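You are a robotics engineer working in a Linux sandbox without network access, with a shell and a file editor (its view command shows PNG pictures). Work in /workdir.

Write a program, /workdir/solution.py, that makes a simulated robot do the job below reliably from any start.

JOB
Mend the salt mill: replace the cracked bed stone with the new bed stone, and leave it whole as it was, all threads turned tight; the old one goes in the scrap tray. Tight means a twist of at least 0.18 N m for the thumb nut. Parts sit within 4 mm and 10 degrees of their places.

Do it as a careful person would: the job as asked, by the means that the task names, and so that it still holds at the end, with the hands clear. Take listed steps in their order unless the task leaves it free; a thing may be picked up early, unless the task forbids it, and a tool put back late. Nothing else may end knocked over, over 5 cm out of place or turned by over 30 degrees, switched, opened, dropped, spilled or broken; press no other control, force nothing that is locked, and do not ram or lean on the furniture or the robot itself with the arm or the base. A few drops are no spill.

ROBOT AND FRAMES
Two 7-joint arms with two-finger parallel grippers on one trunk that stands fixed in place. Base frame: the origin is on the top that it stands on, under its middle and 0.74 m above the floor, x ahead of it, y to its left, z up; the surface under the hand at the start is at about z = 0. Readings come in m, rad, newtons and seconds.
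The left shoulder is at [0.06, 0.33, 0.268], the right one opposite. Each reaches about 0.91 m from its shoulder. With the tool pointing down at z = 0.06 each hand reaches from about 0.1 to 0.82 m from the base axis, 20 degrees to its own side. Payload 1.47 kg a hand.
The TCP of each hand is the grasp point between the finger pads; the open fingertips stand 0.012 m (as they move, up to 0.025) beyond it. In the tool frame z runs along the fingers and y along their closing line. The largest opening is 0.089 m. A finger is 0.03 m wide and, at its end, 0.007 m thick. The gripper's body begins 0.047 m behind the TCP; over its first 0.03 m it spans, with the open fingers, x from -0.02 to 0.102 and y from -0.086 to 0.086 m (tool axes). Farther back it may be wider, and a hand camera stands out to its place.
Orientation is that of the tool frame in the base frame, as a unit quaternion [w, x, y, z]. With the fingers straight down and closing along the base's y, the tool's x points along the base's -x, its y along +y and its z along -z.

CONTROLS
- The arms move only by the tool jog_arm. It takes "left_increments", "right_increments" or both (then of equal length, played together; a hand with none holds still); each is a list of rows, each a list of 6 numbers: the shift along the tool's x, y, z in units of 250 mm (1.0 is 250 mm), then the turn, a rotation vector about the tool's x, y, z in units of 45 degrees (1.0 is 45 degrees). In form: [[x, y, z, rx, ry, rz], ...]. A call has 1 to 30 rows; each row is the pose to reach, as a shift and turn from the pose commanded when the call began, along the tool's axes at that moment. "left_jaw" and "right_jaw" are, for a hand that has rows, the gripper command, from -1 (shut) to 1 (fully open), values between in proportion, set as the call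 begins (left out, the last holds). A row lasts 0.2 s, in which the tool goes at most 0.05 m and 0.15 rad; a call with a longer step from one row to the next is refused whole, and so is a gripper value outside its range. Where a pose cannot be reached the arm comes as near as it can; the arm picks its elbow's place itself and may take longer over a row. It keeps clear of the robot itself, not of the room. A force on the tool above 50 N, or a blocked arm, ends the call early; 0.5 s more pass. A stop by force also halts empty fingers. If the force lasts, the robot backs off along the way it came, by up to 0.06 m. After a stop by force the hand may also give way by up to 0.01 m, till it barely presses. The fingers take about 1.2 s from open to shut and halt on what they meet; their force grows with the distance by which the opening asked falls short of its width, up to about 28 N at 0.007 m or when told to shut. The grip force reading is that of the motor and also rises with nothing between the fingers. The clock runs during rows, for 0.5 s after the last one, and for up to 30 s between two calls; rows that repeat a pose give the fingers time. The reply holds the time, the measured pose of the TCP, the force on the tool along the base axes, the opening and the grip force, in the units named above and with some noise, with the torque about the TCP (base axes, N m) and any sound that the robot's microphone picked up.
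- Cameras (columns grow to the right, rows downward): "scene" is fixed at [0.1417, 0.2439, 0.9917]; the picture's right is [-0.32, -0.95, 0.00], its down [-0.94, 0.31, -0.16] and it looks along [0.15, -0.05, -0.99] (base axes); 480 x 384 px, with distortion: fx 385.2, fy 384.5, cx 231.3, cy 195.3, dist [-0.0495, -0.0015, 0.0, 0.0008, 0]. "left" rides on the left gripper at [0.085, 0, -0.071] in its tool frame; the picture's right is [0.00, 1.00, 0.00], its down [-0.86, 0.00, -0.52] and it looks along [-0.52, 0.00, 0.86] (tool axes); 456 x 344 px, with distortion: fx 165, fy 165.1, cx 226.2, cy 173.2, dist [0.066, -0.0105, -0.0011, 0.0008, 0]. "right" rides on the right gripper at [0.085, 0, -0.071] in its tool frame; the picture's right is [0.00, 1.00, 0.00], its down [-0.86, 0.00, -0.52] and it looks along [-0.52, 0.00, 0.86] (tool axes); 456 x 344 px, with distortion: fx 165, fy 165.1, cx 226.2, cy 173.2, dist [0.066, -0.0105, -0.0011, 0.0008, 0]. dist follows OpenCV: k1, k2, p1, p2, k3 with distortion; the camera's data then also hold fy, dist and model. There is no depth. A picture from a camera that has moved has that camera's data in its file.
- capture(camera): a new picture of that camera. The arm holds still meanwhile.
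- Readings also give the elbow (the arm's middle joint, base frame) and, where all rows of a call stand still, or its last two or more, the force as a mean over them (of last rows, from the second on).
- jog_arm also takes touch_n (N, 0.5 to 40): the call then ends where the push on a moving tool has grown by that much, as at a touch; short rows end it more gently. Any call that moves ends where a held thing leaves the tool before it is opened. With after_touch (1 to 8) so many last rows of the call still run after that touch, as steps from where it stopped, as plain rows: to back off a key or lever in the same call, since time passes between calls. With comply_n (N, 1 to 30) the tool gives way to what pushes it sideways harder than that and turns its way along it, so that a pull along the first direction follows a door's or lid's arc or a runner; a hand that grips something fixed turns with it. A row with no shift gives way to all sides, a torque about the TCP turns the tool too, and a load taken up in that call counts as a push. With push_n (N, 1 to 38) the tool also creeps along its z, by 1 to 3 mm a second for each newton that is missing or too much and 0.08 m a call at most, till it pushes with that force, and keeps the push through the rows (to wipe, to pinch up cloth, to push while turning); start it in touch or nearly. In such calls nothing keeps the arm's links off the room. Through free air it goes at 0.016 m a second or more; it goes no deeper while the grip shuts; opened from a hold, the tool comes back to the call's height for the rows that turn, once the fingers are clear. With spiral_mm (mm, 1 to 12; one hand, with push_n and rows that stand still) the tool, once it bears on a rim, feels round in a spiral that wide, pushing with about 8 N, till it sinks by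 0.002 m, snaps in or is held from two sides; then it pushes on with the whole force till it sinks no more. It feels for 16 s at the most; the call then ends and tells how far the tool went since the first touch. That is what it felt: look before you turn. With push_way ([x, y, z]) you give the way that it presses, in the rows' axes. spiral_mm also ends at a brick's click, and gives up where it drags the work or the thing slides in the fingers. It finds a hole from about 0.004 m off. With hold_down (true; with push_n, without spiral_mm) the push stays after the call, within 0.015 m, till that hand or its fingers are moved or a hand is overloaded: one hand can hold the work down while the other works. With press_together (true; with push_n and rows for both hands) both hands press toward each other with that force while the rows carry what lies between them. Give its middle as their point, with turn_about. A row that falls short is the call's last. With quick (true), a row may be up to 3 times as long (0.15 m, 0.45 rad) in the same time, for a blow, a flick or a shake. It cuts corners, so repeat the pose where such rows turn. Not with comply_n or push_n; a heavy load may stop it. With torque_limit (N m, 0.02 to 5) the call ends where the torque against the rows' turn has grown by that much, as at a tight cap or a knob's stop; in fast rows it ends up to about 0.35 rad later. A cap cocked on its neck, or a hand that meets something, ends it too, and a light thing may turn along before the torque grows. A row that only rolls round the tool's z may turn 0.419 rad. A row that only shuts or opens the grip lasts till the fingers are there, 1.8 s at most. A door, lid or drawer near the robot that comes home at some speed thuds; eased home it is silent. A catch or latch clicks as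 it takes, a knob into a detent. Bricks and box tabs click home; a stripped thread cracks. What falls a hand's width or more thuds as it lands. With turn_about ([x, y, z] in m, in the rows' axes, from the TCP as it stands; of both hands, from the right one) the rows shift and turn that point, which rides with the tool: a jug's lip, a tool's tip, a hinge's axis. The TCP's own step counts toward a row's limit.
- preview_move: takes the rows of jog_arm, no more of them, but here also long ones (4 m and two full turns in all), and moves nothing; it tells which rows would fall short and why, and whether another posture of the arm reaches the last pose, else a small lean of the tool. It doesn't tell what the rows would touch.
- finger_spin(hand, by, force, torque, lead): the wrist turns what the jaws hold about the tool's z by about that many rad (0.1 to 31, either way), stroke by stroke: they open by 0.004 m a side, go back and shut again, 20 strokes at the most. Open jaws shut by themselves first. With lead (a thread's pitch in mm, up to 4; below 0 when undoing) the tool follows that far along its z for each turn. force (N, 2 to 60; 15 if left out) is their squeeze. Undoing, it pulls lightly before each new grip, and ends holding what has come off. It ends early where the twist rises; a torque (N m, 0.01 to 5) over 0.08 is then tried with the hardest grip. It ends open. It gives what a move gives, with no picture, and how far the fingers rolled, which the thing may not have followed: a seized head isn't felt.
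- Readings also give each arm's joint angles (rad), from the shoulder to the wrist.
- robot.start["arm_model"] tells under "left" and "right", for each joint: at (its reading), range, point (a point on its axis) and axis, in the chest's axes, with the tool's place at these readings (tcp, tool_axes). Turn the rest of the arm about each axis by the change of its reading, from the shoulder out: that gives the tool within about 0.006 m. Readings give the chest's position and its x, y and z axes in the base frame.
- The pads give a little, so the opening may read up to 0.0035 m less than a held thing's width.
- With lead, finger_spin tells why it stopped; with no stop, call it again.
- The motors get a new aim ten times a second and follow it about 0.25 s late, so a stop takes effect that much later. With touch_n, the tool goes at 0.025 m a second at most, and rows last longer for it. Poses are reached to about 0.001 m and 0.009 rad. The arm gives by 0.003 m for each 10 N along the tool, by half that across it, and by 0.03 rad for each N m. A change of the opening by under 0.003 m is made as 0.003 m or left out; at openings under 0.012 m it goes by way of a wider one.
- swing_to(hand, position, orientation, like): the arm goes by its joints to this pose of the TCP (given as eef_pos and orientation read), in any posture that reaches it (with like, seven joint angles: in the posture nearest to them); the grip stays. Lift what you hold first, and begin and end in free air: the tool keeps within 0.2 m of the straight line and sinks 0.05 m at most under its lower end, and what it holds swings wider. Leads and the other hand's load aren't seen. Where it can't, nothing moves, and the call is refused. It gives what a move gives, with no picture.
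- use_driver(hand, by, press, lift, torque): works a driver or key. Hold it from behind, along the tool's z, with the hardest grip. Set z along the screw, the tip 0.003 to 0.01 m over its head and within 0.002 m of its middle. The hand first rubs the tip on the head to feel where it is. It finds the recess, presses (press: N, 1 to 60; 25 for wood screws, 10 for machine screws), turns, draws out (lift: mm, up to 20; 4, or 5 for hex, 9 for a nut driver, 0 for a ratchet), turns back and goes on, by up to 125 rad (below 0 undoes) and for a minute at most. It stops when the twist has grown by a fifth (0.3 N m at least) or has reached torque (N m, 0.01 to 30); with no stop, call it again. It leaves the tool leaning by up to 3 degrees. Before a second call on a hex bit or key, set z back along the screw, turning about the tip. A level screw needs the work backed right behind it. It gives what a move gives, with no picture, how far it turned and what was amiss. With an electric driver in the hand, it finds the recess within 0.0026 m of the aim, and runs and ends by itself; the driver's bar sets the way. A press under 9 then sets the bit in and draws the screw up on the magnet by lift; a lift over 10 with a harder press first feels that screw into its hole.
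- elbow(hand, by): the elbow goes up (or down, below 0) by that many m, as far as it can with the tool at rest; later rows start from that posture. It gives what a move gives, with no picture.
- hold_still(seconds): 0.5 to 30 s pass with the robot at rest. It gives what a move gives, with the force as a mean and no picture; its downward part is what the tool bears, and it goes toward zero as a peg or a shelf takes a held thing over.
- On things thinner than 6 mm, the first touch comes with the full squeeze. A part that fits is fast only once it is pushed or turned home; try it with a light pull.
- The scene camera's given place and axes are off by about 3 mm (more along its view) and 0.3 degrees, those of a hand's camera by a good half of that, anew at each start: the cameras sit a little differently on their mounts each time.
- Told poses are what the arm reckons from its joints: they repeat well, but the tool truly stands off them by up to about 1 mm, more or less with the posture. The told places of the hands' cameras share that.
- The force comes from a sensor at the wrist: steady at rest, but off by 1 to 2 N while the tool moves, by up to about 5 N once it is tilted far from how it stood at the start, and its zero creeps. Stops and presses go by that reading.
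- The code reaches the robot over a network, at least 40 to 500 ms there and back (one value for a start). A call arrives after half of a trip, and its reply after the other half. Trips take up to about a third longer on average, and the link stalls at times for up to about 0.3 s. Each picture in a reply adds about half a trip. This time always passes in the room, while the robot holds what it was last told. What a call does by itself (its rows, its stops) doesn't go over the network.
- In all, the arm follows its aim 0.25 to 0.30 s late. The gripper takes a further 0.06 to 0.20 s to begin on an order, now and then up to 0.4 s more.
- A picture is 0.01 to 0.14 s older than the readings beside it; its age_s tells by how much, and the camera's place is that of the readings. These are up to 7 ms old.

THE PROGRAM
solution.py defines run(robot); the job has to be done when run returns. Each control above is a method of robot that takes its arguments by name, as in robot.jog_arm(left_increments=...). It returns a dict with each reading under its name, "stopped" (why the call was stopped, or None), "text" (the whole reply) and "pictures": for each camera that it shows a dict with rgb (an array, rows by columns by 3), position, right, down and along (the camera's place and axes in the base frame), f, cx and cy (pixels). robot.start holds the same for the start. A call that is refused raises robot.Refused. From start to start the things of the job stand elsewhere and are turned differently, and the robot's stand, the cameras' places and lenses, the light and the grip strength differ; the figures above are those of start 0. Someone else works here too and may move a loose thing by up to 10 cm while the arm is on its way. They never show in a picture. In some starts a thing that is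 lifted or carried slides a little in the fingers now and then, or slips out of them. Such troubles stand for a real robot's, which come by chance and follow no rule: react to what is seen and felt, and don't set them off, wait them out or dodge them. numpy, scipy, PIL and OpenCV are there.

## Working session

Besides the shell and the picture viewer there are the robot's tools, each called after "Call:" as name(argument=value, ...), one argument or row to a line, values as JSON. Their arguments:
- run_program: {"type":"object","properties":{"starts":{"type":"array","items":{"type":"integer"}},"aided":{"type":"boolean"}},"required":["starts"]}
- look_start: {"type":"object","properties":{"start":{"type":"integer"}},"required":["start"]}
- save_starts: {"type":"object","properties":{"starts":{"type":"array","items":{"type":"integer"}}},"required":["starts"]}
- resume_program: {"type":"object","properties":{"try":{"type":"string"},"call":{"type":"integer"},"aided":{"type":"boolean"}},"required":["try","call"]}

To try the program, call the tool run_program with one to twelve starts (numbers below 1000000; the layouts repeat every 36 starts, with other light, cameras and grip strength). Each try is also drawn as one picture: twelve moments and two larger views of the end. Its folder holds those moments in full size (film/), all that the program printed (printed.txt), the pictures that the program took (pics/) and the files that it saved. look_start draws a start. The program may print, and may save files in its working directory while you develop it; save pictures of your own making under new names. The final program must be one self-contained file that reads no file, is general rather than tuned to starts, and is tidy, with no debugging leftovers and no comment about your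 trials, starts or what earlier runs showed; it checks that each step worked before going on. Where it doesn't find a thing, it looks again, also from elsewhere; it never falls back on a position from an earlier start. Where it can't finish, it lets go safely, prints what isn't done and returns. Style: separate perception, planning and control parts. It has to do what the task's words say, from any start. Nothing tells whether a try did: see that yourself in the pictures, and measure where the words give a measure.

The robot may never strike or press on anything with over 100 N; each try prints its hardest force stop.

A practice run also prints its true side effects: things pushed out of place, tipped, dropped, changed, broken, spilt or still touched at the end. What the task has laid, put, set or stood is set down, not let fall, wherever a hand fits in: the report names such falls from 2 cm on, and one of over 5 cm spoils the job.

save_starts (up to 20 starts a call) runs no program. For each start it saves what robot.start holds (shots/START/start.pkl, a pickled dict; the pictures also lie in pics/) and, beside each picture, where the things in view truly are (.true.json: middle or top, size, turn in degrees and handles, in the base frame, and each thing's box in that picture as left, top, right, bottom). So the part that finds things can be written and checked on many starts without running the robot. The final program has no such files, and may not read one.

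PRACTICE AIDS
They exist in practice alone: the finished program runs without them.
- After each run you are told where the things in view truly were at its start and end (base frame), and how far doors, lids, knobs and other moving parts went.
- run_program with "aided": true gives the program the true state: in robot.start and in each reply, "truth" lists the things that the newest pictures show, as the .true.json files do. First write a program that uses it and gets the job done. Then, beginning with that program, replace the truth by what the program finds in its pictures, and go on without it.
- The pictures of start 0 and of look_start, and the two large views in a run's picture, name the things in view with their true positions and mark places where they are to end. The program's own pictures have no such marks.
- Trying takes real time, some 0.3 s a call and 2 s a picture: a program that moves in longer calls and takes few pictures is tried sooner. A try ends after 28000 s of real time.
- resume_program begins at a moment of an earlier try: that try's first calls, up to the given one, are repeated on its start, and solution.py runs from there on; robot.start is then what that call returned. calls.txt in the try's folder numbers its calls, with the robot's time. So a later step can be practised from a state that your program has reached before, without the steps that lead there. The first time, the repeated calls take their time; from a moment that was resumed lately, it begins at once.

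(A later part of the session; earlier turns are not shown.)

```bash
cd /workdir; cat src/c_plan.py
```

```text
# =============================================================================================
# Planning: where a hand can stand, and how it gets there without touching anything
# =============================================================================================


class Chain:
    """One arm's kinematics, for many postures at once."""
    LOCKED_SHOULDER = 0.55     # an upright upper arm, swivelled by a right angle, cannot follow a jog

    def __init__(self, model, chest):
        self.zero = np.array(model['at'])
        self.points = np.array(model['point']) + chest
        self.axes = np.array(model['axis']) / np.linalg.norm(model['axis'], axis=1, keepdims=True)
        self.tcp = np.array(model['tcp']) + chest
        self.tool = np.array(model['tool_axes']).T
        self.low, self.high = np.array(model['range']).T
        self.low[3], self.low[5] = 0.48, 0.15      # keeps off a straight elbow and a straight wrist
        self.foot = self.points[0, :2]

    def forward(self, q):
        """TCP, tool axes, and each joint's point and axis."""
        turn, shift = np.tile(np.eye(3), (len(q), 1, 1)), np.zeros((len(q), 3))
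        points, axes = [], []
        for i in range(7):
            points.append(turn @ self.points[i] + shift)
            axes.append(turn @ self.axes[i])
            turn = turn @ Rotation.from_rotvec(np.outer(q[:, i] - self.zero[i], self.axes[i])).as_matrix()
            shift = points[-1] - turn @ self.points[i]
        return turn @ self.tcp + shift, turn @ self.tool, np.stack(points, 1), np.stack(axes, 1)

    def solve(self, q, poses, steps, keep_swivel=False):
        """Least joint motion toward the poses, as the robot's own jog makes it. Also what is left."""
        q, wanted = np.array(q, float), attitude(poses)
        for _ in range(steps):
            tcp, tool, points, axes = self.forward(q)
            twist = Rotation.from_matrix(wanted @ tool.transpose(0, 2, 1)).as_rotvec()
            error = np.hstack([poses[:, :3] - tcp, 0.3 * twist])
            jacobian = np.concatenate([np.cross(axes, tcp[:, None] - points), 0.3 * axes], 2)
            if keep_swivel:
                jacobian[:, 2] = 0
            normal = jacobian.transpose(0, 2, 1) @ jacobian + 1e-5 * np.eye(6)
            step = (jacobian @ np.linalg.solve(normal, error[..., None]))[..., 0]
            q += step * np.minimum(1, 0.5 / (np.abs(step).max(1, keepdims=True) + 1e-9))
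        return q, np.linalg.norm(error, axis=1)

    def track(self, q, paths):
        """The postures along paths (N, steps, 5); NaN from where a path is lost."""
        postures, lost = [], np.zeros(len(paths), bool)
        q = np.broadcast_to(q, (len(paths), 7))
        for poses in paths.transpose(1, 0, 2):
            q, left = self.solve(q, poses, 4)
            lost |= (left > 0.002) | (np.hypot(np.sin(q[:, 1]), np.cos(q[:, 2])) < self.LOCKED_SHOULDER)
            postures.append(np.where(lost[:, None], np.nan, q))
        return np.stack(postures, 1)

    def postures(self, poses):
        """Elbow-up postures (swivels, N, 7) that reach the poses; NaN where there is none."""
        offset = poses[:, :2] - self.foot
        seed = np.tile([0.0, 0.0, 0.0, 2.2, 0.0, 1.0, 0.0], (len(poses), 1))
        seed[:, 0] = np.arctan2(offset[:, 1], offset[:, 0]) * self.axes[0, 2]
        found = [self.solve(seed, poses, 20, keep_swivel=True)]
        for way in (0.45, -0.45):
            q = found[0][0]
            for _ in range(3):
                found.append(self.solve(q + way * np.eye(7)[2], poses, 6, keep_swivel=True))
                q = found[-1][0]
        q = np.array([np.where(left[:, None] < 0.002, q, np.nan) for q, left in found])
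        q[..., 6] = wrap(q[..., 6])
        return q

    def balls(self, q, hand):
        """Balls (x, y, z, radius) that cover the arm from its upper link on; the hand's come last."""
        tcp, tool, points, axes = self.forward(q)
        shoulder, upper, elbow, wrist, flange = (points[:, i] for i in (0, 2, 3, 5, 6))
        forearm = axes[:, 4] * np.sign(np.sum(axes[:, 4] * (wrist - elbow), 1, keepdims=True))
        links = [(shoulder - 0.06 * axes[:, 1], 0.06), (0.7 * shoulder + 0.3 * upper - 0.05 * axes[:, 1], 0.06),
                 (0.35 * shoulder + 0.65 * upper, 0.065), (elbow, 0.08)]
        links += [(wrist - back * forearm, 0.06) for back in (0.27, 0.18, 0.09, 0.0)]
        links += [(flange - back * tool[:, :, 2], 0.05) for back in (0.097, 0.03)]
        centres = np.concatenate([np.stack([centre for centre, _ in links], 1),
                                  tcp[:, None] + hand[:, :3] @ tool.transpose(0, 2, 1)], 1)
        radii = np.r_[[radius for _, radius in links], hand[:, 3]]
        return np.concatenate([centres, np.broadcast_to(radii[:, None], centres.shape[:2] + (1,))], 2)


def hand_balls(gap, held=None):
    """Balls that cover a hand, and the part in it, in the tool's frame."""
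    tip, half = fingertip(gap), gap / 2
    balls = [(0, 0, -0.17, 0.045), (0.088, 0, -0.075, 0.022), (0.055, 0, -0.1, 0.02), (-0.04, 0, -0.12, 0.025)]
    for side in (1, -1):
        balls += [(x, side * (half + 0.004), tip - 0.004, 0.005) for x in (0.011, -0.011)]
        balls += [(0, side * (half + 0.006), tip - 0.028, 0.017), (0, side * (half + 0.02), tip - 0.06, 0.022),
                  (0, side * 0.025, -0.09, 0.04), (0, side * 0.015, -0.125, 0.042)]
    if held:
        centre = np.array([-held.grip_ahead, 0, held.radius - held.grip_up])
        balls.append((*centre @ attitude([0, 0, 0, 0, held.tilt]), held.radius))
    if held is CRANK:
        balls.append((CRANK.grip_ahead - KNOB_REACH, 0, 0.008, 0.018))
    return np.array(balls)


def solid(place, top, ahead=0.0, half=(0.0, 0.0), radius=0.0):
    """An upright box with rounded corners, or a post, that stands on the table."""
    x, y, _, yaw = place[:4]
    return x + ahead * np.cos(yaw), y + ahead * np.sin(yaw), yaw, *half, radius, top


def distance_to(solids, balls):
    """The gaps (..., balls, solids) between balls and solids."""
    x, y, yaw, long, wide, radius, top = np.array(solids, np.float32).T
    bx, by, bz, size = np.moveaxis(balls.astype(np.float32), -1, 0)[..., None]
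    along = np.abs((bx - x) * np.cos(yaw) + (by - y) * np.sin(yaw)) - long
    across = np.abs((by - y) * np.cos(yaw) - (bx - x) * np.sin(yaw)) - wide
    flat = np.hypot(np.maximum(along, 0), np.maximum(across, 0)) - radius
    return np.hypot(np.maximum(flat, 0), np.maximum(bz - top, 0)) - size


class Room:
    """What is known to stand about, and where."""

    def __init__(self):
        self.feet = []             # of the arms
        self.mill = self.tray = self.leaflet = None
        self.places = {}           # of the parts that are not in a hand
        self.resting_arm = None    # its balls

    def is_on_axis(self, place):
        return self.mill is not None and np.linalg.norm(place[:2] - self.mill[:2]) < 0.012

    def is_mounted(self, part):
        return part in self.places and self.is_on_axis(self.places[part])

    def is_seated(self, part):
        if not self.is_mounted(part):
            return False
        error = self.places[part] - at_height(self.mill, part.seat)
        return np.linalg.norm(error[:3]) < 0.004 and (part is not CRANK or abs(wrap(error[3])) < np.radians(10))

    def is_scrapped(self, part):
        if part not in self.places:
            return False
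        offset = (self.places[part] - self.tray)[:3] @ turn_z(self.tray[3])
        return np.abs(offset[:2]).max() < TRAY_HALF - part.radius + 0.002

    def ground(self, points):
        """The height of what a thing would lie on, at each of the points."""
        heights = np.zeros(points.shape[:-1])
        for place, half, top in ((self.tray, TRAY_HALF, TRAY_FLOOR), (self.mill, PLATE_HALF, PLATE_TOP), (self.mill, BASE_HALF, BASE_TOP)):
            if place is not None:
                heights = np.where(np.all(np.abs((points - place[:3]) @ turn_z(place[3]))[..., :2] < half, -1), top, heights)
        return heights

    def fixed_balls(self):
        """Balls that cover the robot's trunk and the feet of its arms."""
        feet = [(*foot, z, 0.06) for foot in self.feet for z in np.arange(0.02, 0.3, 0.06)]
        mast = [(-0.25 * (z - 0.11), 0, z, 0.018) for z in np.arange(0.14, 0.9, 0.03)]
        return np.array([(0, 0, 0.03, 0.04), *((x, 0, 0.1, 0.028) for x in (0.05, 0.0, -0.04, -0.08)), *mast, *feet])

    def solids(self, ignore=()):
        """All solids but those of the things named; 'mill' takes in the parts that are on it."""
        origin = np.zeros(4)
        solids = [solid(origin, 0.07, radius=0.05), solid(origin, 0.115, -0.02, (0.09, 0.026))]
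        solids += [solid(origin, z + 0.06, -0.25 * (z - 0.11), radius=0.025) for z in np.arange(0.14, 0.9, 0.1)]
        if self.mill is not None and 'mill' not in ignore:
            solids += [solid(self.mill, 0.008, half=PLATE_HALF), solid(self.mill, 0.03, half=(BASE_HALF, BASE_HALF)),
                       solid(self.mill[:4] - [0, 0, 0, np.pi / 2], 0.02, BASE_HALF, (0.022, 0.04)),
                       solid(self.mill, SPINDLE_TOP, radius=0.008)]
        if self.tray is not None and 'tray' not in ignore:
            solids.append(solid(self.tray, TRAY_RIM, half=(TRAY_HALF, TRAY_HALF)))
        if self.leaflet is not None:
            solids += self.leaflet_and_wall()
        for part, place in self.places.items():
            if part not in ignore and not ('mill' in ignore and self.is_mounted(part)):
                solids.append(solid(place, place[2] + part.height, radius=part.radius))
                if part is CRANK:
                    solids += [solid(place, place[2] + part.height, KNOB_REACH / 2, (KNOB_REACH / 2, 0.007)),
                               solid(place, place[2] + KNOB_TOP, KNOB_REACH, radius=KNOB_RADIUS)]
        return solids

    def leaflet_and_wall(self):
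        """The leaflet as a stair. The wall runs square to the mill, somewhere behind the leaflet."""
        steps = 16
        solids = []
        for k in range(steps):
            front = LEAFLET_LEAN * k / steps
            solids.append(solid(self.leaflet, LEAFLET_HIGH * (k + 1) / steps, (front + LEAFLET_DEEP) / 2,
                                ((LEAFLET_DEEP - front) / 2, LEAFLET_HALF), 0.004))
        square = self.leaflet[3] if self.mill is None else self.mill[3]
        askew = wrap(4 * (self.leaflet[3] - square)) / 4
        behind = LEAFLET_DEEP * np.cos(askew) + LEAFLET_HALF * abs(np.sin(askew))
        return solids + [solid(self.leaflet[:4] - [0, 0, 0, askew], 2.0, behind + 1.0, (1.0, 3.0))]

    def clearance(self, balls, ignore=()):
        """The least gap between an arm's balls (..., balls, 4) and anything else, the robot's own feet too."""
        gap = distance_to(self.solids(ignore), balls).min((-1, -2))
        columns = [solid((*foot, 0, 0), 0.32, radius=0.055) for foot in self.feet]
        gap = np.minimum(gap, distance_to(columns, balls[..., 8:, :]).min((-1, -2)))
        apart = np.linalg.norm(balls[..., None, :3] - self.resting_arm[:, :3], axis=-1)
        return np.minimum(gap, (apart - balls[..., None, 3] - self.resting_arm[:, 3] - 0.02).min((-1, -2)))


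def grasp_poses(part, place, yaws=None, offset=None):
    """Hand poses that hold a part at a place. offset: the part from the TCP, along the hand's bearing."""
    if yaws is None:
        yaws = [place[3]] if part is CRANK else place[3] + np.arange(24) * np.pi / 12
    if offset is None:
        offset = [-part.grip_ahead, 0.0, -part.grip_up]
    yaws = np.array(yaws, float)
    return np.column_stack([place[:3] - turn_z(yaws) @ offset, yaws, np.full(len(yaws), part.tilt)])


@dataclass
class Way:
    """A way to a pose over a target: jogged along a path, and then, if need be, swung to a pose."""
    cost: float
    target: np.ndarray
    path: np.ndarray
    posture: np.ndarray        # at its end
    swing: np.ndarray = None


class Planner:
    """Chooses poses, postures and paths for one arm."""
    LEAST_GAP, EASY_GAP = 0.004, 0.045
    SWING_COST = 2.5

    def __init__(self, chain, room):
        self.chain, self.room = chain, room
        self.barred = np.zeros((0, 5))     # poses that the arm has turned out not to reach

    def bar(self, pose):
        self.barred = np.vstack([self.barred, pose])

    def strain(self, q, hand, ignore=()):
        """0 for postures (..., 7) with room to spare, more near things or joint limits, inf where barred."""
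        flat = q.reshape(-1, 7)
        margin = np.minimum(flat - self.chain.low, self.chain.high - flat) - [0.05, 0.05, 0.05, 0.02, 0.05, 0.05, 0.1]
        fit = margin.min(1) > 0
        strain = np.full(len(flat), np.inf)
        if fit.any():
            gap = self.room.clearance(self.chain.balls(flat[fit], hand), ignore)
            tight = 3 * np.maximum(0, 1 - gap / self.EASY_GAP) + 1.5 * np.maximum(0, 1 - margin[fit].min(1) / 0.2)
            strain[fit] = np.where(gap > self.LEAST_GAP, tight, np.inf)
        return strain.reshape(q.shape[:-1])

    def stances(self, targets, hover, hand, ignore=()):
        """For each target, the cost and posture of the best stance that can also rise to the hover height."""
        q = self.chain.postures(targets)
        cost = self.strain(q, hand, ignore) + 0.6 * np.abs(np.nan_to_num(q[..., 2]))
        apart = targets[:, None] - self.barred
        cost[:, np.any(np.hypot(np.linalg.norm(apart[..., :3], axis=2) / 0.04, wrap(apart[..., 3]) / 0.35) < 1, 1)] = np.inf
        swivel, which = np.nonzero(np.isfinite(cost))
        if len(which):
            rise = np.linspace(targets[which], at_height(targets[which], hover), 3, axis=1)[:, 1:]
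            cost[swivel, which] += 0.3 * self.strain(self.chain.track(q[swivel, which], rise), hand, ignore).max(1)
        return cost.min(0), q[cost.argmin(0), np.arange(len(targets))]

    def effort(self, resting_arm):
        """What the whole job would cost this arm, with the other one resting so."""
        room = self.room
        other, room.resting_arm = room.resting_arm, resting_arm
        grips = [(part, place, 'mill' if room.is_mounted(part) else part) for part, place in room.places.items()]
        total = 0.0
        for part, place, ignore in grips + [(OLD_STONE, room.tray, 'tray')]:
            cost, _ = self.stances(grasp_poses(part, place), part.hover, hand_balls(part.opening), [ignore])
            total += min(cost.min(), 100.0 if ignore == 'mill' else 10.0)
        room.resting_arm = other
        return total + 6 * abs(np.linalg.norm(room.mill[:2] - self.chain.foot) - 0.4)

    def spin_range(self, q, pose, hand):
        """How far the hand can turn about the vertical over the mill: clockwise (below 0), and the other way."""
        step = np.array([-0.25, 0.25])
        paths = pose + np.multiply.outer(np.outer(step, np.arange(1, 26)), np.eye(5)[3])
        free = self.strain(self.chain.track(q, paths), hand, ['mill']) < 2.8
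        return step * np.cumprod(free, 1).sum(1)

    def ways(self, q, pose, targets, hover, hand, ignore=(), extra_cost=0.0):
        """Ways from the present posture to the hover height over any of the targets, the best first."""
        cost, postures = self.stances(targets, hover, hand, ignore)
        extra_cost = np.broadcast_to(extra_cost, cost.shape)
        rank = cost + extra_cost + 0.2 * np.abs(np.nan_to_num(postures[:, 6]) - q[6])
        best = [i for i in np.argsort(rank)[:10] if np.isfinite(rank[i])]
        if not best:
            return []
        ways = self.jogged_ways(q, pose, targets[best], hover, hand, ignore, extra_cost[best])
        for i in best[:4]:
            ways += self.swung_ways(q, pose, targets[i], postures[i], hover, hand, rank[i])
        return sorted(ways, key=lambda way: way.cost)

    def jogged_ways(self, q, pose, targets, hover, hand, ignore, extra_cost):
        share = np.linspace(0, 1, 13)
        slope = max(pose[2], hover) * (1 - share) + hover * share
        profiles = [slope, slope + 0.08 * np.sin(np.pi * share), np.maximum(slope, 0.26), np.maximum(slope, 0.36)]
        paths, extra = [], []
        for target, more in zip(targets, extra_cost):
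            turn = wrap(target[3] - pose[3])
            for turn, heights, curved in product((turn, turn - np.copysign(2 * np.pi, turn)), profiles, (False, True)):
                paths.append(self.path(pose, np.r_[target[:3], pose[3] + turn, target[4]], heights, hover, curved))
                extra.append(more)
        paths = np.array(paths)
        postures = self.chain.track(q, paths)
        on_way = self.strain(postures[:, 2:-2], hand).max(1)
        at_end = self.strain(postures[:, -2:], hand, ignore).max(1)
        steps = np.abs(np.diff(paths, axis=1))
        seconds = np.maximum(np.linalg.norm(steps[..., :3], axis=2) / 0.22, steps[..., 3:].max(2) / 0.7).sum(1)
        swivel = np.nan_to_num(postures[:, -1, 2])
        cost = at_end + 0.5 * on_way + 0.12 * seconds + 2 * swivel ** 2 + extra
        return [Way(cost[i], paths[i, -1], paths[i, 1:-2], postures[i, -3])
                for i in np.argsort(cost)[:8] if np.isfinite(cost[i])]

    def path(self, start, end, heights, hover, curved):
        """Up, across at these heights (straight, or in an arc about the arm's foot), down to hover, and to the end."""
        across = at_height(np.linspace(start, end, len(heights)), heights)
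        if curved:
            first, last = (complex(*(pose[:2] - self.chain.foot)) for pose in (start, end))
            arc = first * (last / first) ** np.linspace(0, 1, len(across))
            across[:, :2] = self.chain.foot + np.column_stack([arc.real, arc.imag])
        over = at_height(end, hover)
        return np.vstack([start, (start + across[0]) / 2, across, (across[-1] + over) / 2, over, (over + end) / 2, end])

    def swung_ways(self, q, pose, target, posture, hover, hand, cost):
        """A change of posture, made high up if it can be, because the tool's path is then the robot's own."""
        levels = np.array([0.36, 0.28, 0.22, 0.0])
        firsts = at_height(np.tile(pose, (4, 1)), np.maximum(levels, pose[2]))
        lasts = at_height(np.tile(target, (4, 1)), np.maximum(levels, hover))
        rises = self.chain.track(q, np.linspace(pose, firsts, 5, axis=1))[:, -1]
        rises[firsts[:, 2] == pose[2]] = q
        ends = self.chain.track(posture, np.linspace(target, lasts, 5, axis=1))[:, -1]
        strain = self.strain(np.linspace(rises[:, None], ends[None], 14)[1:], hand).max(0)
        lowness = 6 * np.maximum(0, 0.3 - firsts[:, 2, None]) + 6 * np.maximum(0, 0.3 - lasts[:, 2])
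        total = cost + self.SWING_COST + 0.6 * strain + lowness
        i, k = np.unravel_index(np.argmin(total), total.shape)
        return [Way(total[i, k], target, firsts[i, None], ends[k], lasts[k])] if np.isfinite(total[i, k]) else []

    def detours(self, q, pose, target, hand):
        """Ways to roomy poses, high up and at some distance, from which a target may be easier to get to."""
        toward = np.arctan2(*((pose[:2] + target[:2]) / 2 - self.chain.foot)[::-1])
        stops = np.array([[*(self.chain.foot + radius * turn_z(toward + aside)[:2, 0]), 0.3, yaw, 0.0] for radius, aside, yaw
                          in product((0.3, 0.45), np.linspace(-1, 1, 5), pose[3] + np.arange(6) * np.pi / 3)])
        stops = stops[np.linalg.norm(stops[:, :3] - pose[:3], axis=1) > 0.05]
        return self.ways(q, pose, stops, 0.3, hand, extra_cost=4 * np.linalg.norm(stops[:, :2] - target[:2], axis=1))

    def ways_to_rest(self, q, pose, other_foot):
        """Ways up, in and round the arm's foot, to postures that leave the work and the other arm free."""
        bearing = np.arctan2(*(pose[:2] - self.chain.foot)[::-1])
        top, share = at_height(pose, 0.40), np.linspace(0, 1, 14)
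        paths = []
        for sweep, radius, turn in product(np.radians(np.arange(-160, 161, 20)), (0.2, 0.3, 0.42), (-1.5, 0.0, 1.5)):
            arc = np.outer(share, [0, 0, 0, sweep + turn, -pose[4]]) + top
            arc[:, :2] = self.chain.foot + radius * turn_z(bearing + sweep * share)[:, :2, 0]
            paths.append(np.vstack([np.linspace(pose, arc[0], 5)[1:-1], arc]))
        paths, hand = np.array(paths), hand_balls(FULL_OPENING)
        postures = self.chain.track(q, paths)
        on_way = self.strain(postures[:, 1:], hand).max(1) + 0.3 * np.abs(postures[:, -1] - q).max(1)
        free = np.isfinite(on_way)
        paths, reached, on_way = paths[free], postures[free, -1], on_way[free]
        loose = [place for part, place in self.room.places.items() if not self.room.is_mounted(part)]
        work = [solid(place, 0.6) for place in (self.room.mill, self.room.mill, self.room.tray, *loose, (*other_foot, 0, 0))]
        ways = []
        for swivel in (0.0, 1.2, -1.2, 2.2, -2.2) if len(paths) else ():     # turns the shoulder's housing aside
            last, left = self.chain.solve(reached + swivel * np.array([-1, 0, 1, 0, 0, 0, 0]), paths[:, -1], 12, True)
            gaps = distance_to(work, self.chain.balls(last, hand))
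            cost = on_way + self.strain(np.linspace(reached, last, 6), hand).max(0) + np.where(left < 0.002, 0, np.inf)
            cost += 20 * np.maximum(0, 0.4 - gaps[:, 8:].min((1, 2))) + 40 * np.maximum(0, 0.18 - gaps[:, :8, :-1].min(1)).sum(1).clip(0, 0.3)
            ways += [Way(cost[i] + 1.5 * bool(swivel), paths[i, -1], paths[i], last[i], paths[i, -1] if swivel else None)
                     for i in np.argsort(cost)[:4] if np.isfinite(cost[i])]
        return sorted(ways, key=lambda way: way.cost)

    def spots(self, part, bare, other_foot=None):
        """Points of bare table where a part can wait without being in the way, the nearest to the mill first.

        bare: points (N, 3) with the radius of bare table round each.
        """
        size = part.footprint
        xy = bare[bare[:, 2] > size + 0.03, :2]
        for foot in (self.chain.foot, self.chain.foot if other_foot is None else other_foot):
            reach = np.linalg.norm(xy - foot, axis=1)
            xy = xy[(reach > 0.25) & (reach < 0.66)]
        probes = np.column_stack([xy, np.zeros(len(xy)), np.full(len(xy), size)])
        gap = distance_to(self.room.solids([part]), probes).min(1)
        cost = np.linalg.norm(xy - self.room.mill[:2], axis=1) + 5 * np.maximum(0, 0.075 - gap)
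        cost += 3 * np.maximum(0, 0.34 - np.linalg.norm(xy[:, None] - self.room.feet, axis=2).min(1))
        if NEW_STONE in self.room.places and not self.room.is_mounted(NEW_STONE):       # a leaning hand needs room
            cost += 3 * np.maximum(0, 0.13 + size - np.linalg.norm(xy - self.room.places[NEW_STONE][:2], axis=1))
        chosen = []
        for i in np.argsort(cost):
            if gap[i] > 0.03 and len(chosen) < 30 and np.all(np.linalg.norm(xy[i] - xy[chosen], axis=1) > 0.045):
                chosen.append(i)
        return xy[chosen], 8 * cost[chosen]
```

```bash
cd /workdir; cat src/d_control.py
```

```text
# =============================================================================================
# Control: the arms' moves, and the steps of the job
# =============================================================================================


class Mishap(Exception):
    """A step went wrong; a fresh attempt may mend it."""


class OutOfReach(Mishap):
    """The working arm has no way to a pose."""


class Arm:
    """One arm's readings and its plain moves."""
    STEP, TURN, ROLL = 0.045, 0.135, 0.40      # in a row: shift, turn, and turn about the tool's own axis

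    def __init__(self, robot, side, room):
        self.robot, self.side = robot, side
        self.chain = Chain(robot.start['arm_model'][side], np.array(robot.start['chest position']))
        self.planner = Planner(self.chain, room)
        self.held = None
        self.hold = None           # the held part's place, from the TCP and along the hand's bearing
        self.let_go_at = None      # the place where a part last left the fingers
        self.read(robot.start)
        self.aim = self.position, self.axes        # the pose commanded, which rows are reckoned from

    def read(self, reply):
        self.position = np.array(reply[f'{self.side}_eef_pos'])
        self.axes = Rotation.from_quat(np.roll(reply[f'{self.side}_orientation'], -1)).as_matrix()
        self.q = np.array(reply[f'{self.side}_joint angles'])
        self.gap = reply[f'{self.side}_finger_gap']

    @property
    def pose(self):
        return pose_of(self.position, self.axes)

    def balls(self):
        return self.chain.balls(self.q[None], hand_balls(self.gap))[0]

    def order(self, control, **arguments):
        try:
            reply = getattr(self.robot, control)(**arguments)
        except self.robot.Refused as refusal:
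            raise Mishap(f'{control} was refused: {refusal}') from None
        self.read(reply)
        return reply

    def rows(self, poses):
        position, axes = self.aim
        turns = Rotation.from_matrix(axes.T @ attitude(poses)).as_rotvec()
        for before, turn in zip(turns, turns[1:]):
            if np.linalg.norm(turn - before) > np.pi:
                turn *= 1 - 2 * np.pi / (np.linalg.norm(turn) + 1e-9)
        return np.hstack([(poses[:, :3] - position) @ axes / 0.25, turns / (np.pi / 4)])

    def jog(self, rows, opening=None, **options):
        """Plays rows; tells whether they were stopped. Raises if the held part is gone."""
        options[f'{self.side}_increments'] = rows.tolist()
        if opening is not None:
            options[f'{self.side}_jaw'] = float(np.clip(2 * opening / FULL_OPENING - 1, -1, 1))
        stopped = bool(self.order('jog_arm', **options)['stopped'])
        position, axes = self.aim
        self.settle(position + axes @ rows[-1, :3] * 0.25, axes @ Rotation.from_rotvec(rows[-1, 3:] * np.pi / 4).as_matrix())
        if self.held and self.gap < self.held.width - 0.006:
            part, self.held, self.let_go_at = self.held, None, self.held_place()
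            raise Mishap(f'the {part.name} left the fingers')
        return stopped

    def settle(self, position, axes):
        """The pose commanded lies between the one asked for and the one reached, or at the latter after a stop."""
        shift, twist = position - self.position, Rotation.from_matrix(axes @ self.axes.T).as_rotvec()
        self.aim = (self.position + 0.65 * shift * (np.abs(shift) < 0.0015),
                    Rotation.from_rotvec(0.65 * twist * (np.abs(twist).max() < 0.02)).as_matrix() @ self.axes)

    def follow(self, path, opening=None, step=STEP, **options):
        """Goes along poses at an even pace; tells whether it was stopped."""
        path = np.vstack([pose_of(*self.aim), path])
        path[:, 3] = np.unwrap(path[:, 3])
        legs = np.diff(path, axis=0)
        rows = np.maximum(np.linalg.norm(legs[:, :3], axis=1) / step, np.linalg.norm(legs[:, 3:], axis=1) / self.TURN)
        clock = np.r_[0, np.cumsum(rows + 1e-6)]
        ticks = np.linspace(0, clock[-1], int(clock[-1]) + 2)[1:]
        poses = np.column_stack([np.interp(ticks, clock, column) for column in path.T])
        return any(self.jog(self.rows(some), opening, **options) for some in np.array_split(poses, len(poses) // 29 + 1))

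    def is_at(self, pose):
        error = self.pose - pose
        return np.linalg.norm(error[:3]) < 0.003 and max(abs(wrap(error[3])), abs(error[4])) < 0.04

    def move(self, path, opening=None, step=STEP):
        """Goes through free air."""
        end = np.atleast_2d(path)[-1]
        if self.follow(path, opening, step):
            raise Mishap('the arm was stopped on its way')
        if not self.is_at(end) and (self.follow(end, step=0.02) or not self.is_at(end)):
            raise Mishap('the arm fell short of a pose')

    def feel(self, pose, force=4.0):
        """Goes gently toward a pose; tells whether it touched something."""
        return self.follow(pose, step=0.005, touch_n=force)

    def rise(self, z, step=STEP):
        if self.position[2] < z - 0.003:
            self.move(at_height(pose_of(*self.aim), z), step=step)

    def can_follow(self, path):
        try:
            return 'fall short' not in self.robot.preview_move(**{f'{self.side}_increments': self.rows(path).tolist()})['text']
        except self.robot.Refused:
            return False

    def go(self, way, opening=None):
        """Takes a planned way, unless the robot foresees that it can't."""
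        if not self.can_follow(np.vstack([way.path, way.target]) if way.swing is None else way.path):
            return False
        self.move(way.path, opening)
        if way.swing is not None:
            self.order('swing_to', hand=self.side, position=way.swing[:3].tolist(), like=way.posture.tolist(),
                       orientation=np.roll(Rotation.from_matrix(attitude(way.swing)).as_quat(), 1).tolist())
            self.settle(way.swing[:3], attitude(way.swing))
            if not self.is_at(way.swing):
                raise Mishap('the arm was stopped on its way')
        return True

    def roll(self, angle, lead=0.0, rate=ROLL, **options):
        """Turns the upright hand anticlockwise, rising by lead for each turn. Gives the angle made, and any stop."""
        turns = np.linspace(0, angle, int(abs(angle) / rate) + 2)[1:]
        rows = np.outer(turns, [0, 0, -lead / (2 * np.pi) / 0.25, 0, 0, -4 / np.pi])
        q, yaw = self.q, self.pose[3]
        stopped = self.jog(rows, **options)
        roughly = self.chain.forward(q[None])[3][0, :, 2] @ (self.q - q)
        return roughly + wrap(self.pose[3] - yaw - roughly), stopped

    def search_hole(self, force):
        """Presses straight down and feels round until the held part sinks."""
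        self.jog(np.zeros((2, 6)), push_n=force, spiral_mm=4, push_way=(-self.aim[1][2]).tolist())
        self.aim = self.position, self.axes

    def grip(self, part, place):
        self.jog(np.zeros((1, 6)), 0.0)
        if abs(self.gap - part.width) > 0.0045:
            self.release(part.opening)
            raise Mishap(f'the fingers did not close on the {part.name}')
        self.held = part
        self.hold = np.r_[(place[:3] - self.position) @ turn_z(self.pose[3]), place[3] - self.pose[3]]

    def release(self, opening):
        if self.held:
            self.held, self.let_go_at = None, self.held_place()
        self.jog(np.zeros((1, 6)), opening)

    def held_place(self):
        yaw = self.pose[3]
        return np.r_[self.position + turn_z(yaw) @ self.hold[:3], yaw + self.hold[3]]


class Job:
    """The steps of the job. Each checks its own result and raises a Mishap if that is amiss."""
    ATTEMPTS = 5
    TOP_OF_THINGS = 0.07       # the tallest loose thing on the table stays under this height
    THREAD_TURNS = THREAD_LENGTH / PITCH

    def __init__(self, robot):
        self.robot = robot
        self.room = Room()
        self.arm, self.other = (Arm(robot, side, self.room) for side in ('left', 'right'))
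        self.room.feet = [self.arm.chain.foot, self.other.chain.foot]
        self.room.resting_arm = self.other.balls()
        self.eyes = Eyes(self.room)
        self.bare = None           # points of bare table
        self.stance = {}           # the hand's yaw that each seat on the mill was emptied with

    def steps(self):
        steps = [('find the things', self.survey), ('measure the mill', self.get_ready)]
        steps += [(f'take the {part.name} off', partial(self.move, part, self.lay_aside))
                  for part in (NUT, CRANK, HOPPER, RUNNER)]
        steps += [(f'scrap the {OLD_STONE.name}', partial(self.move, OLD_STONE, self.scrap, self.room.is_scrapped))]
        steps += [(f'fit the {part.name}', partial(self.move, part, self.mount, self.room.is_seated))
                  for part in (NEW_STONE, RUNNER, HOPPER, CRANK)]
        return steps + [(f'screw the {NUT.name} tight', partial(self.move, NUT, self.screw_on)),
                        ('take the hand clear', self.stand_clear)]

    def attempt(self, step):
        """Does a step, afresh after each mishap; tells whether it is done."""
        for _ in range(self.ATTEMPTS):
            try:
                step()
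                return True
            except Mishap as mishap:
                print(f'Mishap: {mishap}.')
                self.back_off()
        return False

    def back_off(self):
        """Straight up, to where the planned ways begin."""
        arm = self.arm
        with suppress(Mishap):
            if not arm.held and arm.gap < 0.01:
                arm.release(0.03)
            arm.rise((arm.held or NUT).hover, step=0.01)

    def give_up(self):
        """Sets down what is held and takes the hand clear."""
        if self.arm.held:
            self.attempt(lambda: self.arm.held and self.lay_aside(self.arm.held))
        if self.arm.held:
            with suppress(Mishap):
                self.arm.feel(at_height(self.arm.pose, 0.02))
                self.arm.release(FULL_OPENING)
        self.attempt(self.stand_clear)

    def stand_clear(self):
        arm = self.arm
        arm.rise(NUT.hover)
        self.take_way(arm.planner.detours(arm.q, arm.pose, arm.pose, hand_balls(arm.gap)))

    # ---- getting about, and looking ---------------------------------------------------------

    def swap_arms(self):
        self.arm, self.other = self.other, self.arm
        self.room.resting_arm = self.other.balls()

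    def take_way(self, ways, opening=None):
        """Takes the first of the ways that the robot can follow, and gives its target; None if there is none."""
        return next((way.target for way in ways[:6] if self.arm.go(way, opening)), None)

    def travel(self, targets, hover, ignore=(), extra_cost=0.0, opening=None):
        """Brings the hand to the hover height over the best of the targets, and gives that one."""
        arm = self.arm
        hand = hand_balls(opening or arm.gap, arm.held)
        if not np.isfinite(arm.planner.stances(targets, hover, hand, ignore)[0]).any():
            raise OutOfReach('the hand cannot stand there')
        for detours in range(3):
            if detours:
                self.take_way(arm.planner.detours(arm.q, arm.pose, targets[0], hand))
            target = self.take_way(arm.planner.ways(arm.q, arm.pose, targets, hover, hand, ignore, extra_cost), opening)
            if target is not None:
                if not arm.is_at(at_height(target, hover)):
                    arm.move(at_height(target, hover))
                return target
        raise OutOfReach('no clear way was found')

    def ways_to_rest(self):
        return self.arm.planner.ways_to_rest(self.arm.q, self.arm.pose, self.other.chain.foot)

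    def hand_over(self):
        """Takes the working arm out of the way, and goes on with the other."""
        self.take_way(self.ways_to_rest())
        self.swap_arms()

    def choose_arm(self):
        """Goes on with the arm that has the easier job once the other is out of its way."""
        efforts = []
        for _ in range(2):
            rest = [way.posture for way in self.ways_to_rest()] + [self.arm.q]
            efforts.append(self.other.planner.effort(self.arm.chain.balls(rest[0][None], hand_balls(FULL_OPENING))[0]))
            self.swap_arms()
        if efforts[1] < efforts[0]:
            self.swap_arms()
        self.hand_over()

    def view(self, camera, picture):
        return self.eyes.view(camera, picture, np.vstack([self.arm.balls(), self.other.balls()]))

    def look(self):
        side = self.arm.side
        return self.view(side, self.robot.capture(camera=side)['pictures'][side])

    def look_round(self, middle):
        """Yields views of the table: of a point from three sides, then of the ground round it."""
        aims = [(middle, self.arm.pose[3] + k * 2 * np.pi / 3 + np.linspace(-0.8, 0.8, 5)) for k in range(3)]
        aims += [(middle + 0.25 * turn_z(k * np.pi / 3)[:2, 0], np.arange(12) * np.pi / 6) for k in range(6)]
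        for point, yaws in aims:
            targets = np.array([[*(point - 0.03 * turn_z(yaw)[:2, 0]), 0.26, yaw, 0.0] for yaw in yaws])
            try:
                self.travel(targets, 0.26, opening=None if self.arm.held else FULL_OPENING)
            except Mishap:
                continue
            yield self.look()

    def survey_views(self):
        """Yields the first pictures, then views all round from where the hands stand, then from farther off."""
        yield [self.view(camera, picture) for camera, picture in self.robot.start['pictures'].items()]
        for _ in range(2):
            for _ in range(2):
                with suppress(Mishap):
                    self.travel(at_height(self.arm.pose + [[0, 0, 0, 2 * np.pi / 3, 0]], 0.38), 0.38)
                    yield [self.look()]
            self.swap_arms()
        for _ in range(2):
            yield from ([view] for view in self.look_round(self.arm.chain.foot * [1, 0.3] + [0.2, 0]))
            self.swap_arms()

    def survey(self):
        views = []
        for more in self.survey_views():
            views += more
            if self.eyes.survey(views):
                return
        raise Mishap('not all things were found')

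    def search(self, find, middle):
        """Looks here, and then round about, until find gives a place."""
        for view in chain([self.look()], self.look_round(middle[:2])):
            place = find(view)
            if place is not None:
                return place
        raise Mishap('a thing could not be found')

    def get_ready(self):
        """Chooses the arm for the work, and measures the mill and that hand's camera in views from all sides."""
        room = self.room
        self.choose_arm()
        arm, height = self.arm, SPINDLE_TOP + 0.03
        target = self.travel(grasp_poses(NUT, room.places[NUT]), NUT.hover, ['mill'], opening=FULL_OPENING)
        views = [self.look()]
        self.eyes.measure_mill(views)
        arm.move(np.r_[room.mill[:2], height, target[3:]])
        low, high = arm.planner.spin_range(arm.q, arm.pose, hand_balls(FULL_OPENING))
        angles = (low + high) / 2 + min(high - low, 1.5 * np.pi) * np.linspace(0.5, -0.5, 4)
        for angle in np.diff(angles, prepend=0.0):
            arm.roll(angle)
            views.append(self.look())
        if not self.eyes.measure_mill(views):
            raise Mishap('the mill could not be measured')
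        self.bare = self.eyes.bare_table(views)

    # ---- taking parts -----------------------------------------------------------------------

    def locate(self, part, near):
        self.room.places[part] = self.search(lambda view: self.eyes.find(part, view, near), near)

    def move(self, part, put, is_there=lambda part: False):
        """Brings a part to where it is to go, from wherever an earlier attempt has left it."""
        if not self.arm.held:
            if part not in self.room.places:
                self.arm.release(FULL_OPENING)
                self.locate(part, self.arm.let_go_at)
            if is_there(part):
                return
            self.take(part)
        put(part)

    def take(self, part):
        arm, room = self.arm, self.room
        hover = part.hover
        if room.is_mounted(part):
            target = self.travel(grasp_poses(part, room.places[part]), hover, ['mill'], opening=part.opening)
            self.stance[part.seat, part.tilt] = target[3]
            arm.move(at_height(target, max(target[2] + 0.03, SPINDLE_TOP + 0.025)))
        else:
            target = self.close_in(part)
        if arm.feel(target, 5.0):
            raise Mishap(f'the fingers met something on their way to the {part.name}')
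        if part is NUT and room.is_mounted(part):
            self.unscrew()
        else:
            arm.grip(part, room.places[part])
        mounted = room.is_mounted(part)
        del room.places[part]
        arm.rise(hover, step=0.012 if mounted else 0.03)

    def close_in(self, part):
        """Brings the open fingers just over a part on the table, wherever it now is. Gives the pose to grip in."""
        arm, room = self.arm, self.room
        hover = part.hover
        for _ in range(5):
            place = room.places[part]
            targets = grasp_poses(part, place)
            yaw = self.travel(targets, hover, [part], self.onward_cost(part, targets[:, 3] - place[3]), part.opening)[3]
            for near in (False, True):
                seen = self.eyes.find(part, self.look(), place)
                if seen is None:
                    arm.rise(hover)
                    self.locate(part, place)
                    break
                moved = np.linalg.norm(seen[:3] - place[:3]) + 0.05 * abs(wrap(seen[3] - place[3]))
                room.places[part] = place = seen
                target = grasp_poses(part, place, None if part is CRANK else [yaw])[0]
                if moved > (0.010 if near else 0.020):
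                    break
                if near:
                    arm.move(at_height(target, arm.position[2]))
                    return target
                arm.move(at_height(target, self.TOP_OF_THINGS + part.grip_up))
                if arm.feel(at_height(target, target[2] + 0.03), 5.0):
                    break
            arm.rise(hover)
        raise Mishap(f'the {part.name} could not be reached')

    def seat_poses(self, part, hold):
        """Poses that put a held part on its seat, and a cost for each that favours its turn as it was."""
        count = part.fits or 24
        turns = wrap(np.arange(count) * 2 * np.pi / count)
        poses = grasp_poses(part, at_height(self.room.mill, part.seat), self.room.mill[3] + turns - hold[3], hold[:3])
        if part in (HOPPER, RUNNER):
            return poses, 3.0 * (np.abs(turns) > 0.1)
        return poses, 0.3 * np.abs(wrap(poses[:, 3] - self.stance.get((part.seat, part.tilt), poses[:, 3])))

    def onward_cost(self, part, turns):
        """For grips at these turns to a part: what it will cost to put it back on the mill as it was."""
        if part not in (HOPPER, RUNNER):
            return 0.0
        poses = grasp_poses(part, at_height(self.room.mill, part.seat), self.room.mill[3] + turns)
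        cost, _ = self.arm.planner.stances(poses, part.hover, hand_balls(part.opening), ['mill'])
        return np.minimum(cost, 4.0) + 0.2 * np.abs(wrap(poses[:, 3] - self.stance.get((part.seat, 0.0), 0.0)))

    # ---- putting parts down -----------------------------------------------------------------

    def check_hold(self, view):
        """Sees how the part lies in the fingers now."""
        arm = self.arm
        seen = self.eyes.find_held(arm.held, view, arm.held_place(), arm.pose[3])
        if seen is None:
            return False
        arm.hold = np.r_[(seen[:3] - arm.position) @ turn_z(arm.pose[3]), seen[3] - arm.pose[3]]
        return True

    def set_down(self, target, floor):
        """Lowers the held part until it stands at a height, and lets go of it."""
        arm, part = self.arm, self.arm.held
        arm.move(at_height(target, self.TOP_OF_THINGS + part.grip_up))
        if not arm.feel(at_height(target, floor - arm.hold[2] - 0.006), 3.0) or arm.held_place()[2] > floor + 0.008:
            raise Mishap(f'the {part.name} did not come to stand where it should')
        self.room.places[part] = at_height(arm.held_place(), floor)
        arm.release(part.opening)
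        arm.rise(part.hover)

    def lay_aside(self, part):
        arm = self.arm
        spots, costs = arm.planner.spots(part, self.bare)
        if not len(spots):
            raise Mishap('no free spot is known')
        yaws = arm.pose[3] + np.arange(6) * np.pi / 3
        targets = np.array([[*spot, -arm.hold[2], yaw, part.tilt] for spot in spots for yaw in yaws])
        target = self.travel(targets, part.hover, extra_cost=np.repeat(costs, len(yaws)))
        view = self.look()
        self.check_hold(view)
        if not self.eyes.is_bare(view, target[:2], part.footprint + 0.012):
            self.bare = self.bare[np.linalg.norm(self.bare[:, :2] - target[:2], axis=1) > 0.06]
            raise Mishap('the spot is no longer free')
        self.set_down(target, 0.0)

    def scrap(self, part):
        arm, room = self.arm, self.room
        for _ in range(4):
            floor = at_height(room.tray, TRAY_FLOOR)
            target = self.travel(grasp_poses(part, floor, offset=arm.hold[:3]), part.hover, ['tray'])
            room.tray = self.search(self.eyes.find_tray, floor)
            if np.linalg.norm(room.tray[:2] - floor[:2]) < 0.015 and arm.is_at(at_height(target, part.hover)):
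                break
        else:
            raise Mishap('the tray could not be reached')
        self.set_down(grasp_poses(part, at_height(room.tray, TRAY_FLOOR), target[3:4], arm.hold[:3])[0], TRAY_FLOOR)
        self.locate(part, room.places.pop(part))
        if not room.is_scrapped(part):
            raise Mishap(f'the {part.name} is not in the tray')

    def lower_on_spindle(self, part, seat):
        """Slides the held part down the spindle until its underside is at a height."""
        arm = self.arm
        targets, costs = self.seat_poses(part, arm.hold)
        yaw = self.travel(targets, part.hover, ['mill'], costs)[3]
        if not self.check_hold(self.look()):
            raise Mishap(f'the {part.name} was not seen in the fingers')
        if part.fits:
            yaw -= wrap(part.fits * (yaw + arm.hold[3] - self.room.mill[3])) / part.fits
        target = grasp_poses(part, at_height(self.room.mill, seat), [yaw], arm.hold[:3])[0]
        arm.move(at_height(target, SPINDLE_TOP + 0.008 - arm.hold[2]))
        for _ in range(4):
            arm.feel(at_height(target, target[2] - 0.004))
            if arm.position[2] < target[2] + 0.0035:
                return
            arm.search_hole(6.0)
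            if arm.position[2] < target[2] + 0.002:
                return
            target[:2] = arm.position[:2]
        raise Mishap(f'the {part.name} did not go down the spindle')

    def mount(self, part):
        self.lower_on_spindle(part, part.seat)
        self.arm.release(part.opening)
        self.arm.rise(part.hover, step=0.025)
        self.locate(part, self.arm.let_go_at)
        if not self.room.is_seated(part):
            raise Mishap(f'the {part.name} is not on its seat')

    # ---- the thumb nut ----------------------------------------------------------------------

    def spin_range(self):
        low, high = self.arm.planner.spin_range(self.arm.q, self.arm.pose, hand_balls(NUT.width + 0.010))
        if high - low < 1.0:
            raise Mishap('there is no room to turn the nut')
        return low, high

    def regrip_nut(self, angle, turns_up):
        """Lets go of the nut, turns the hand and takes the nut again, so many turns above its seat."""
        arm = self.arm
        place = at_height(self.room.mill, NUT.seat + PITCH * np.clip(turns_up, 0, self.THREAD_TURNS))
        arm.release(NUT.width + 0.010)
        arm.roll(angle)
        arm.move(grasp_poses(NUT, place, [arm.pose[3]])[0])
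        arm.grip(NUT, place)

    def unscrew(self):
        """Turns the nut off its thread, and ends holding it."""
        arm, turns = self.arm, (self.room.places[NUT][2] - NUT.seat) / PITCH
        while turns < 2.5 * self.THREAD_TURNS:
            low, high = self.spin_range()
            left = 2 * np.pi * max(self.THREAD_TURNS + 0.3 - turns, 0.6)
            stroke = left / np.ceil(left / (high - low))
            self.regrip_nut((low + high - stroke) / 2, turns)
            made, stopped = arm.roll(stroke, PITCH)
            if stopped or made < stroke / 2:
                raise Mishap('the nut could not be turned')
            turns += made / (2 * np.pi)
            self.room.places[NUT][2] = NUT.seat + PITCH * min(turns, self.THREAD_TURNS)
            if turns > self.THREAD_TURNS:
                held_at = arm.pose
                if not arm.feel(at_height(held_at, held_at[2] + 0.006), 6.0):
                    return
                arm.move(held_at)
        raise Mishap('the nut did not come off')

    def screw_on(self, part):
        """Runs the nut down its thread, then turns it slowly until it twice withstands the full twist."""
        arm = self.arm
        self.lower_on_spindle(part, part.seat + THREAD_LENGTH + 0.0007)
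        turns, stops = 0.0, 0
        for _ in range(40):
            low, _ = self.spin_range()
            if stops:
                made, stopped = arm.roll(max(low, -2.8), PITCH, 0.1, torque_limit=0.28)
            else:
                made, stopped = arm.roll(low, PITCH, torque_limit=0.16)
            turns, stops = turns - made / (2 * np.pi), stops + stopped
            print('screw', round(turns, 2), stops)
            if stops == 3 or turns > 2 * self.THREAD_TURNS:
                break
            low, high = self.spin_range()
            self.regrip_nut(np.clip(low + 3.0, 0, high) if stops else high, self.THREAD_TURNS - turns)
        arm.release(part.opening)
        if stops < 3 or turns < self.THREAD_TURNS - 1:
            raise Mishap('the nut did not come tight at the end of its thread')
        arm.rise(part.hover)
        self.locate(part, arm.let_go_at)


def run(robot):
    job = Job(robot)
    steps = job.steps()
    for done, (_, step) in enumerate(steps):
        if not job.attempt(step):
            job.give_up()
            print('Not done:', '; '.join(name for name, _ in steps[done:]))
            return
    print('The mill is mended, and the cracked stone lies in the scrap tray.')
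```

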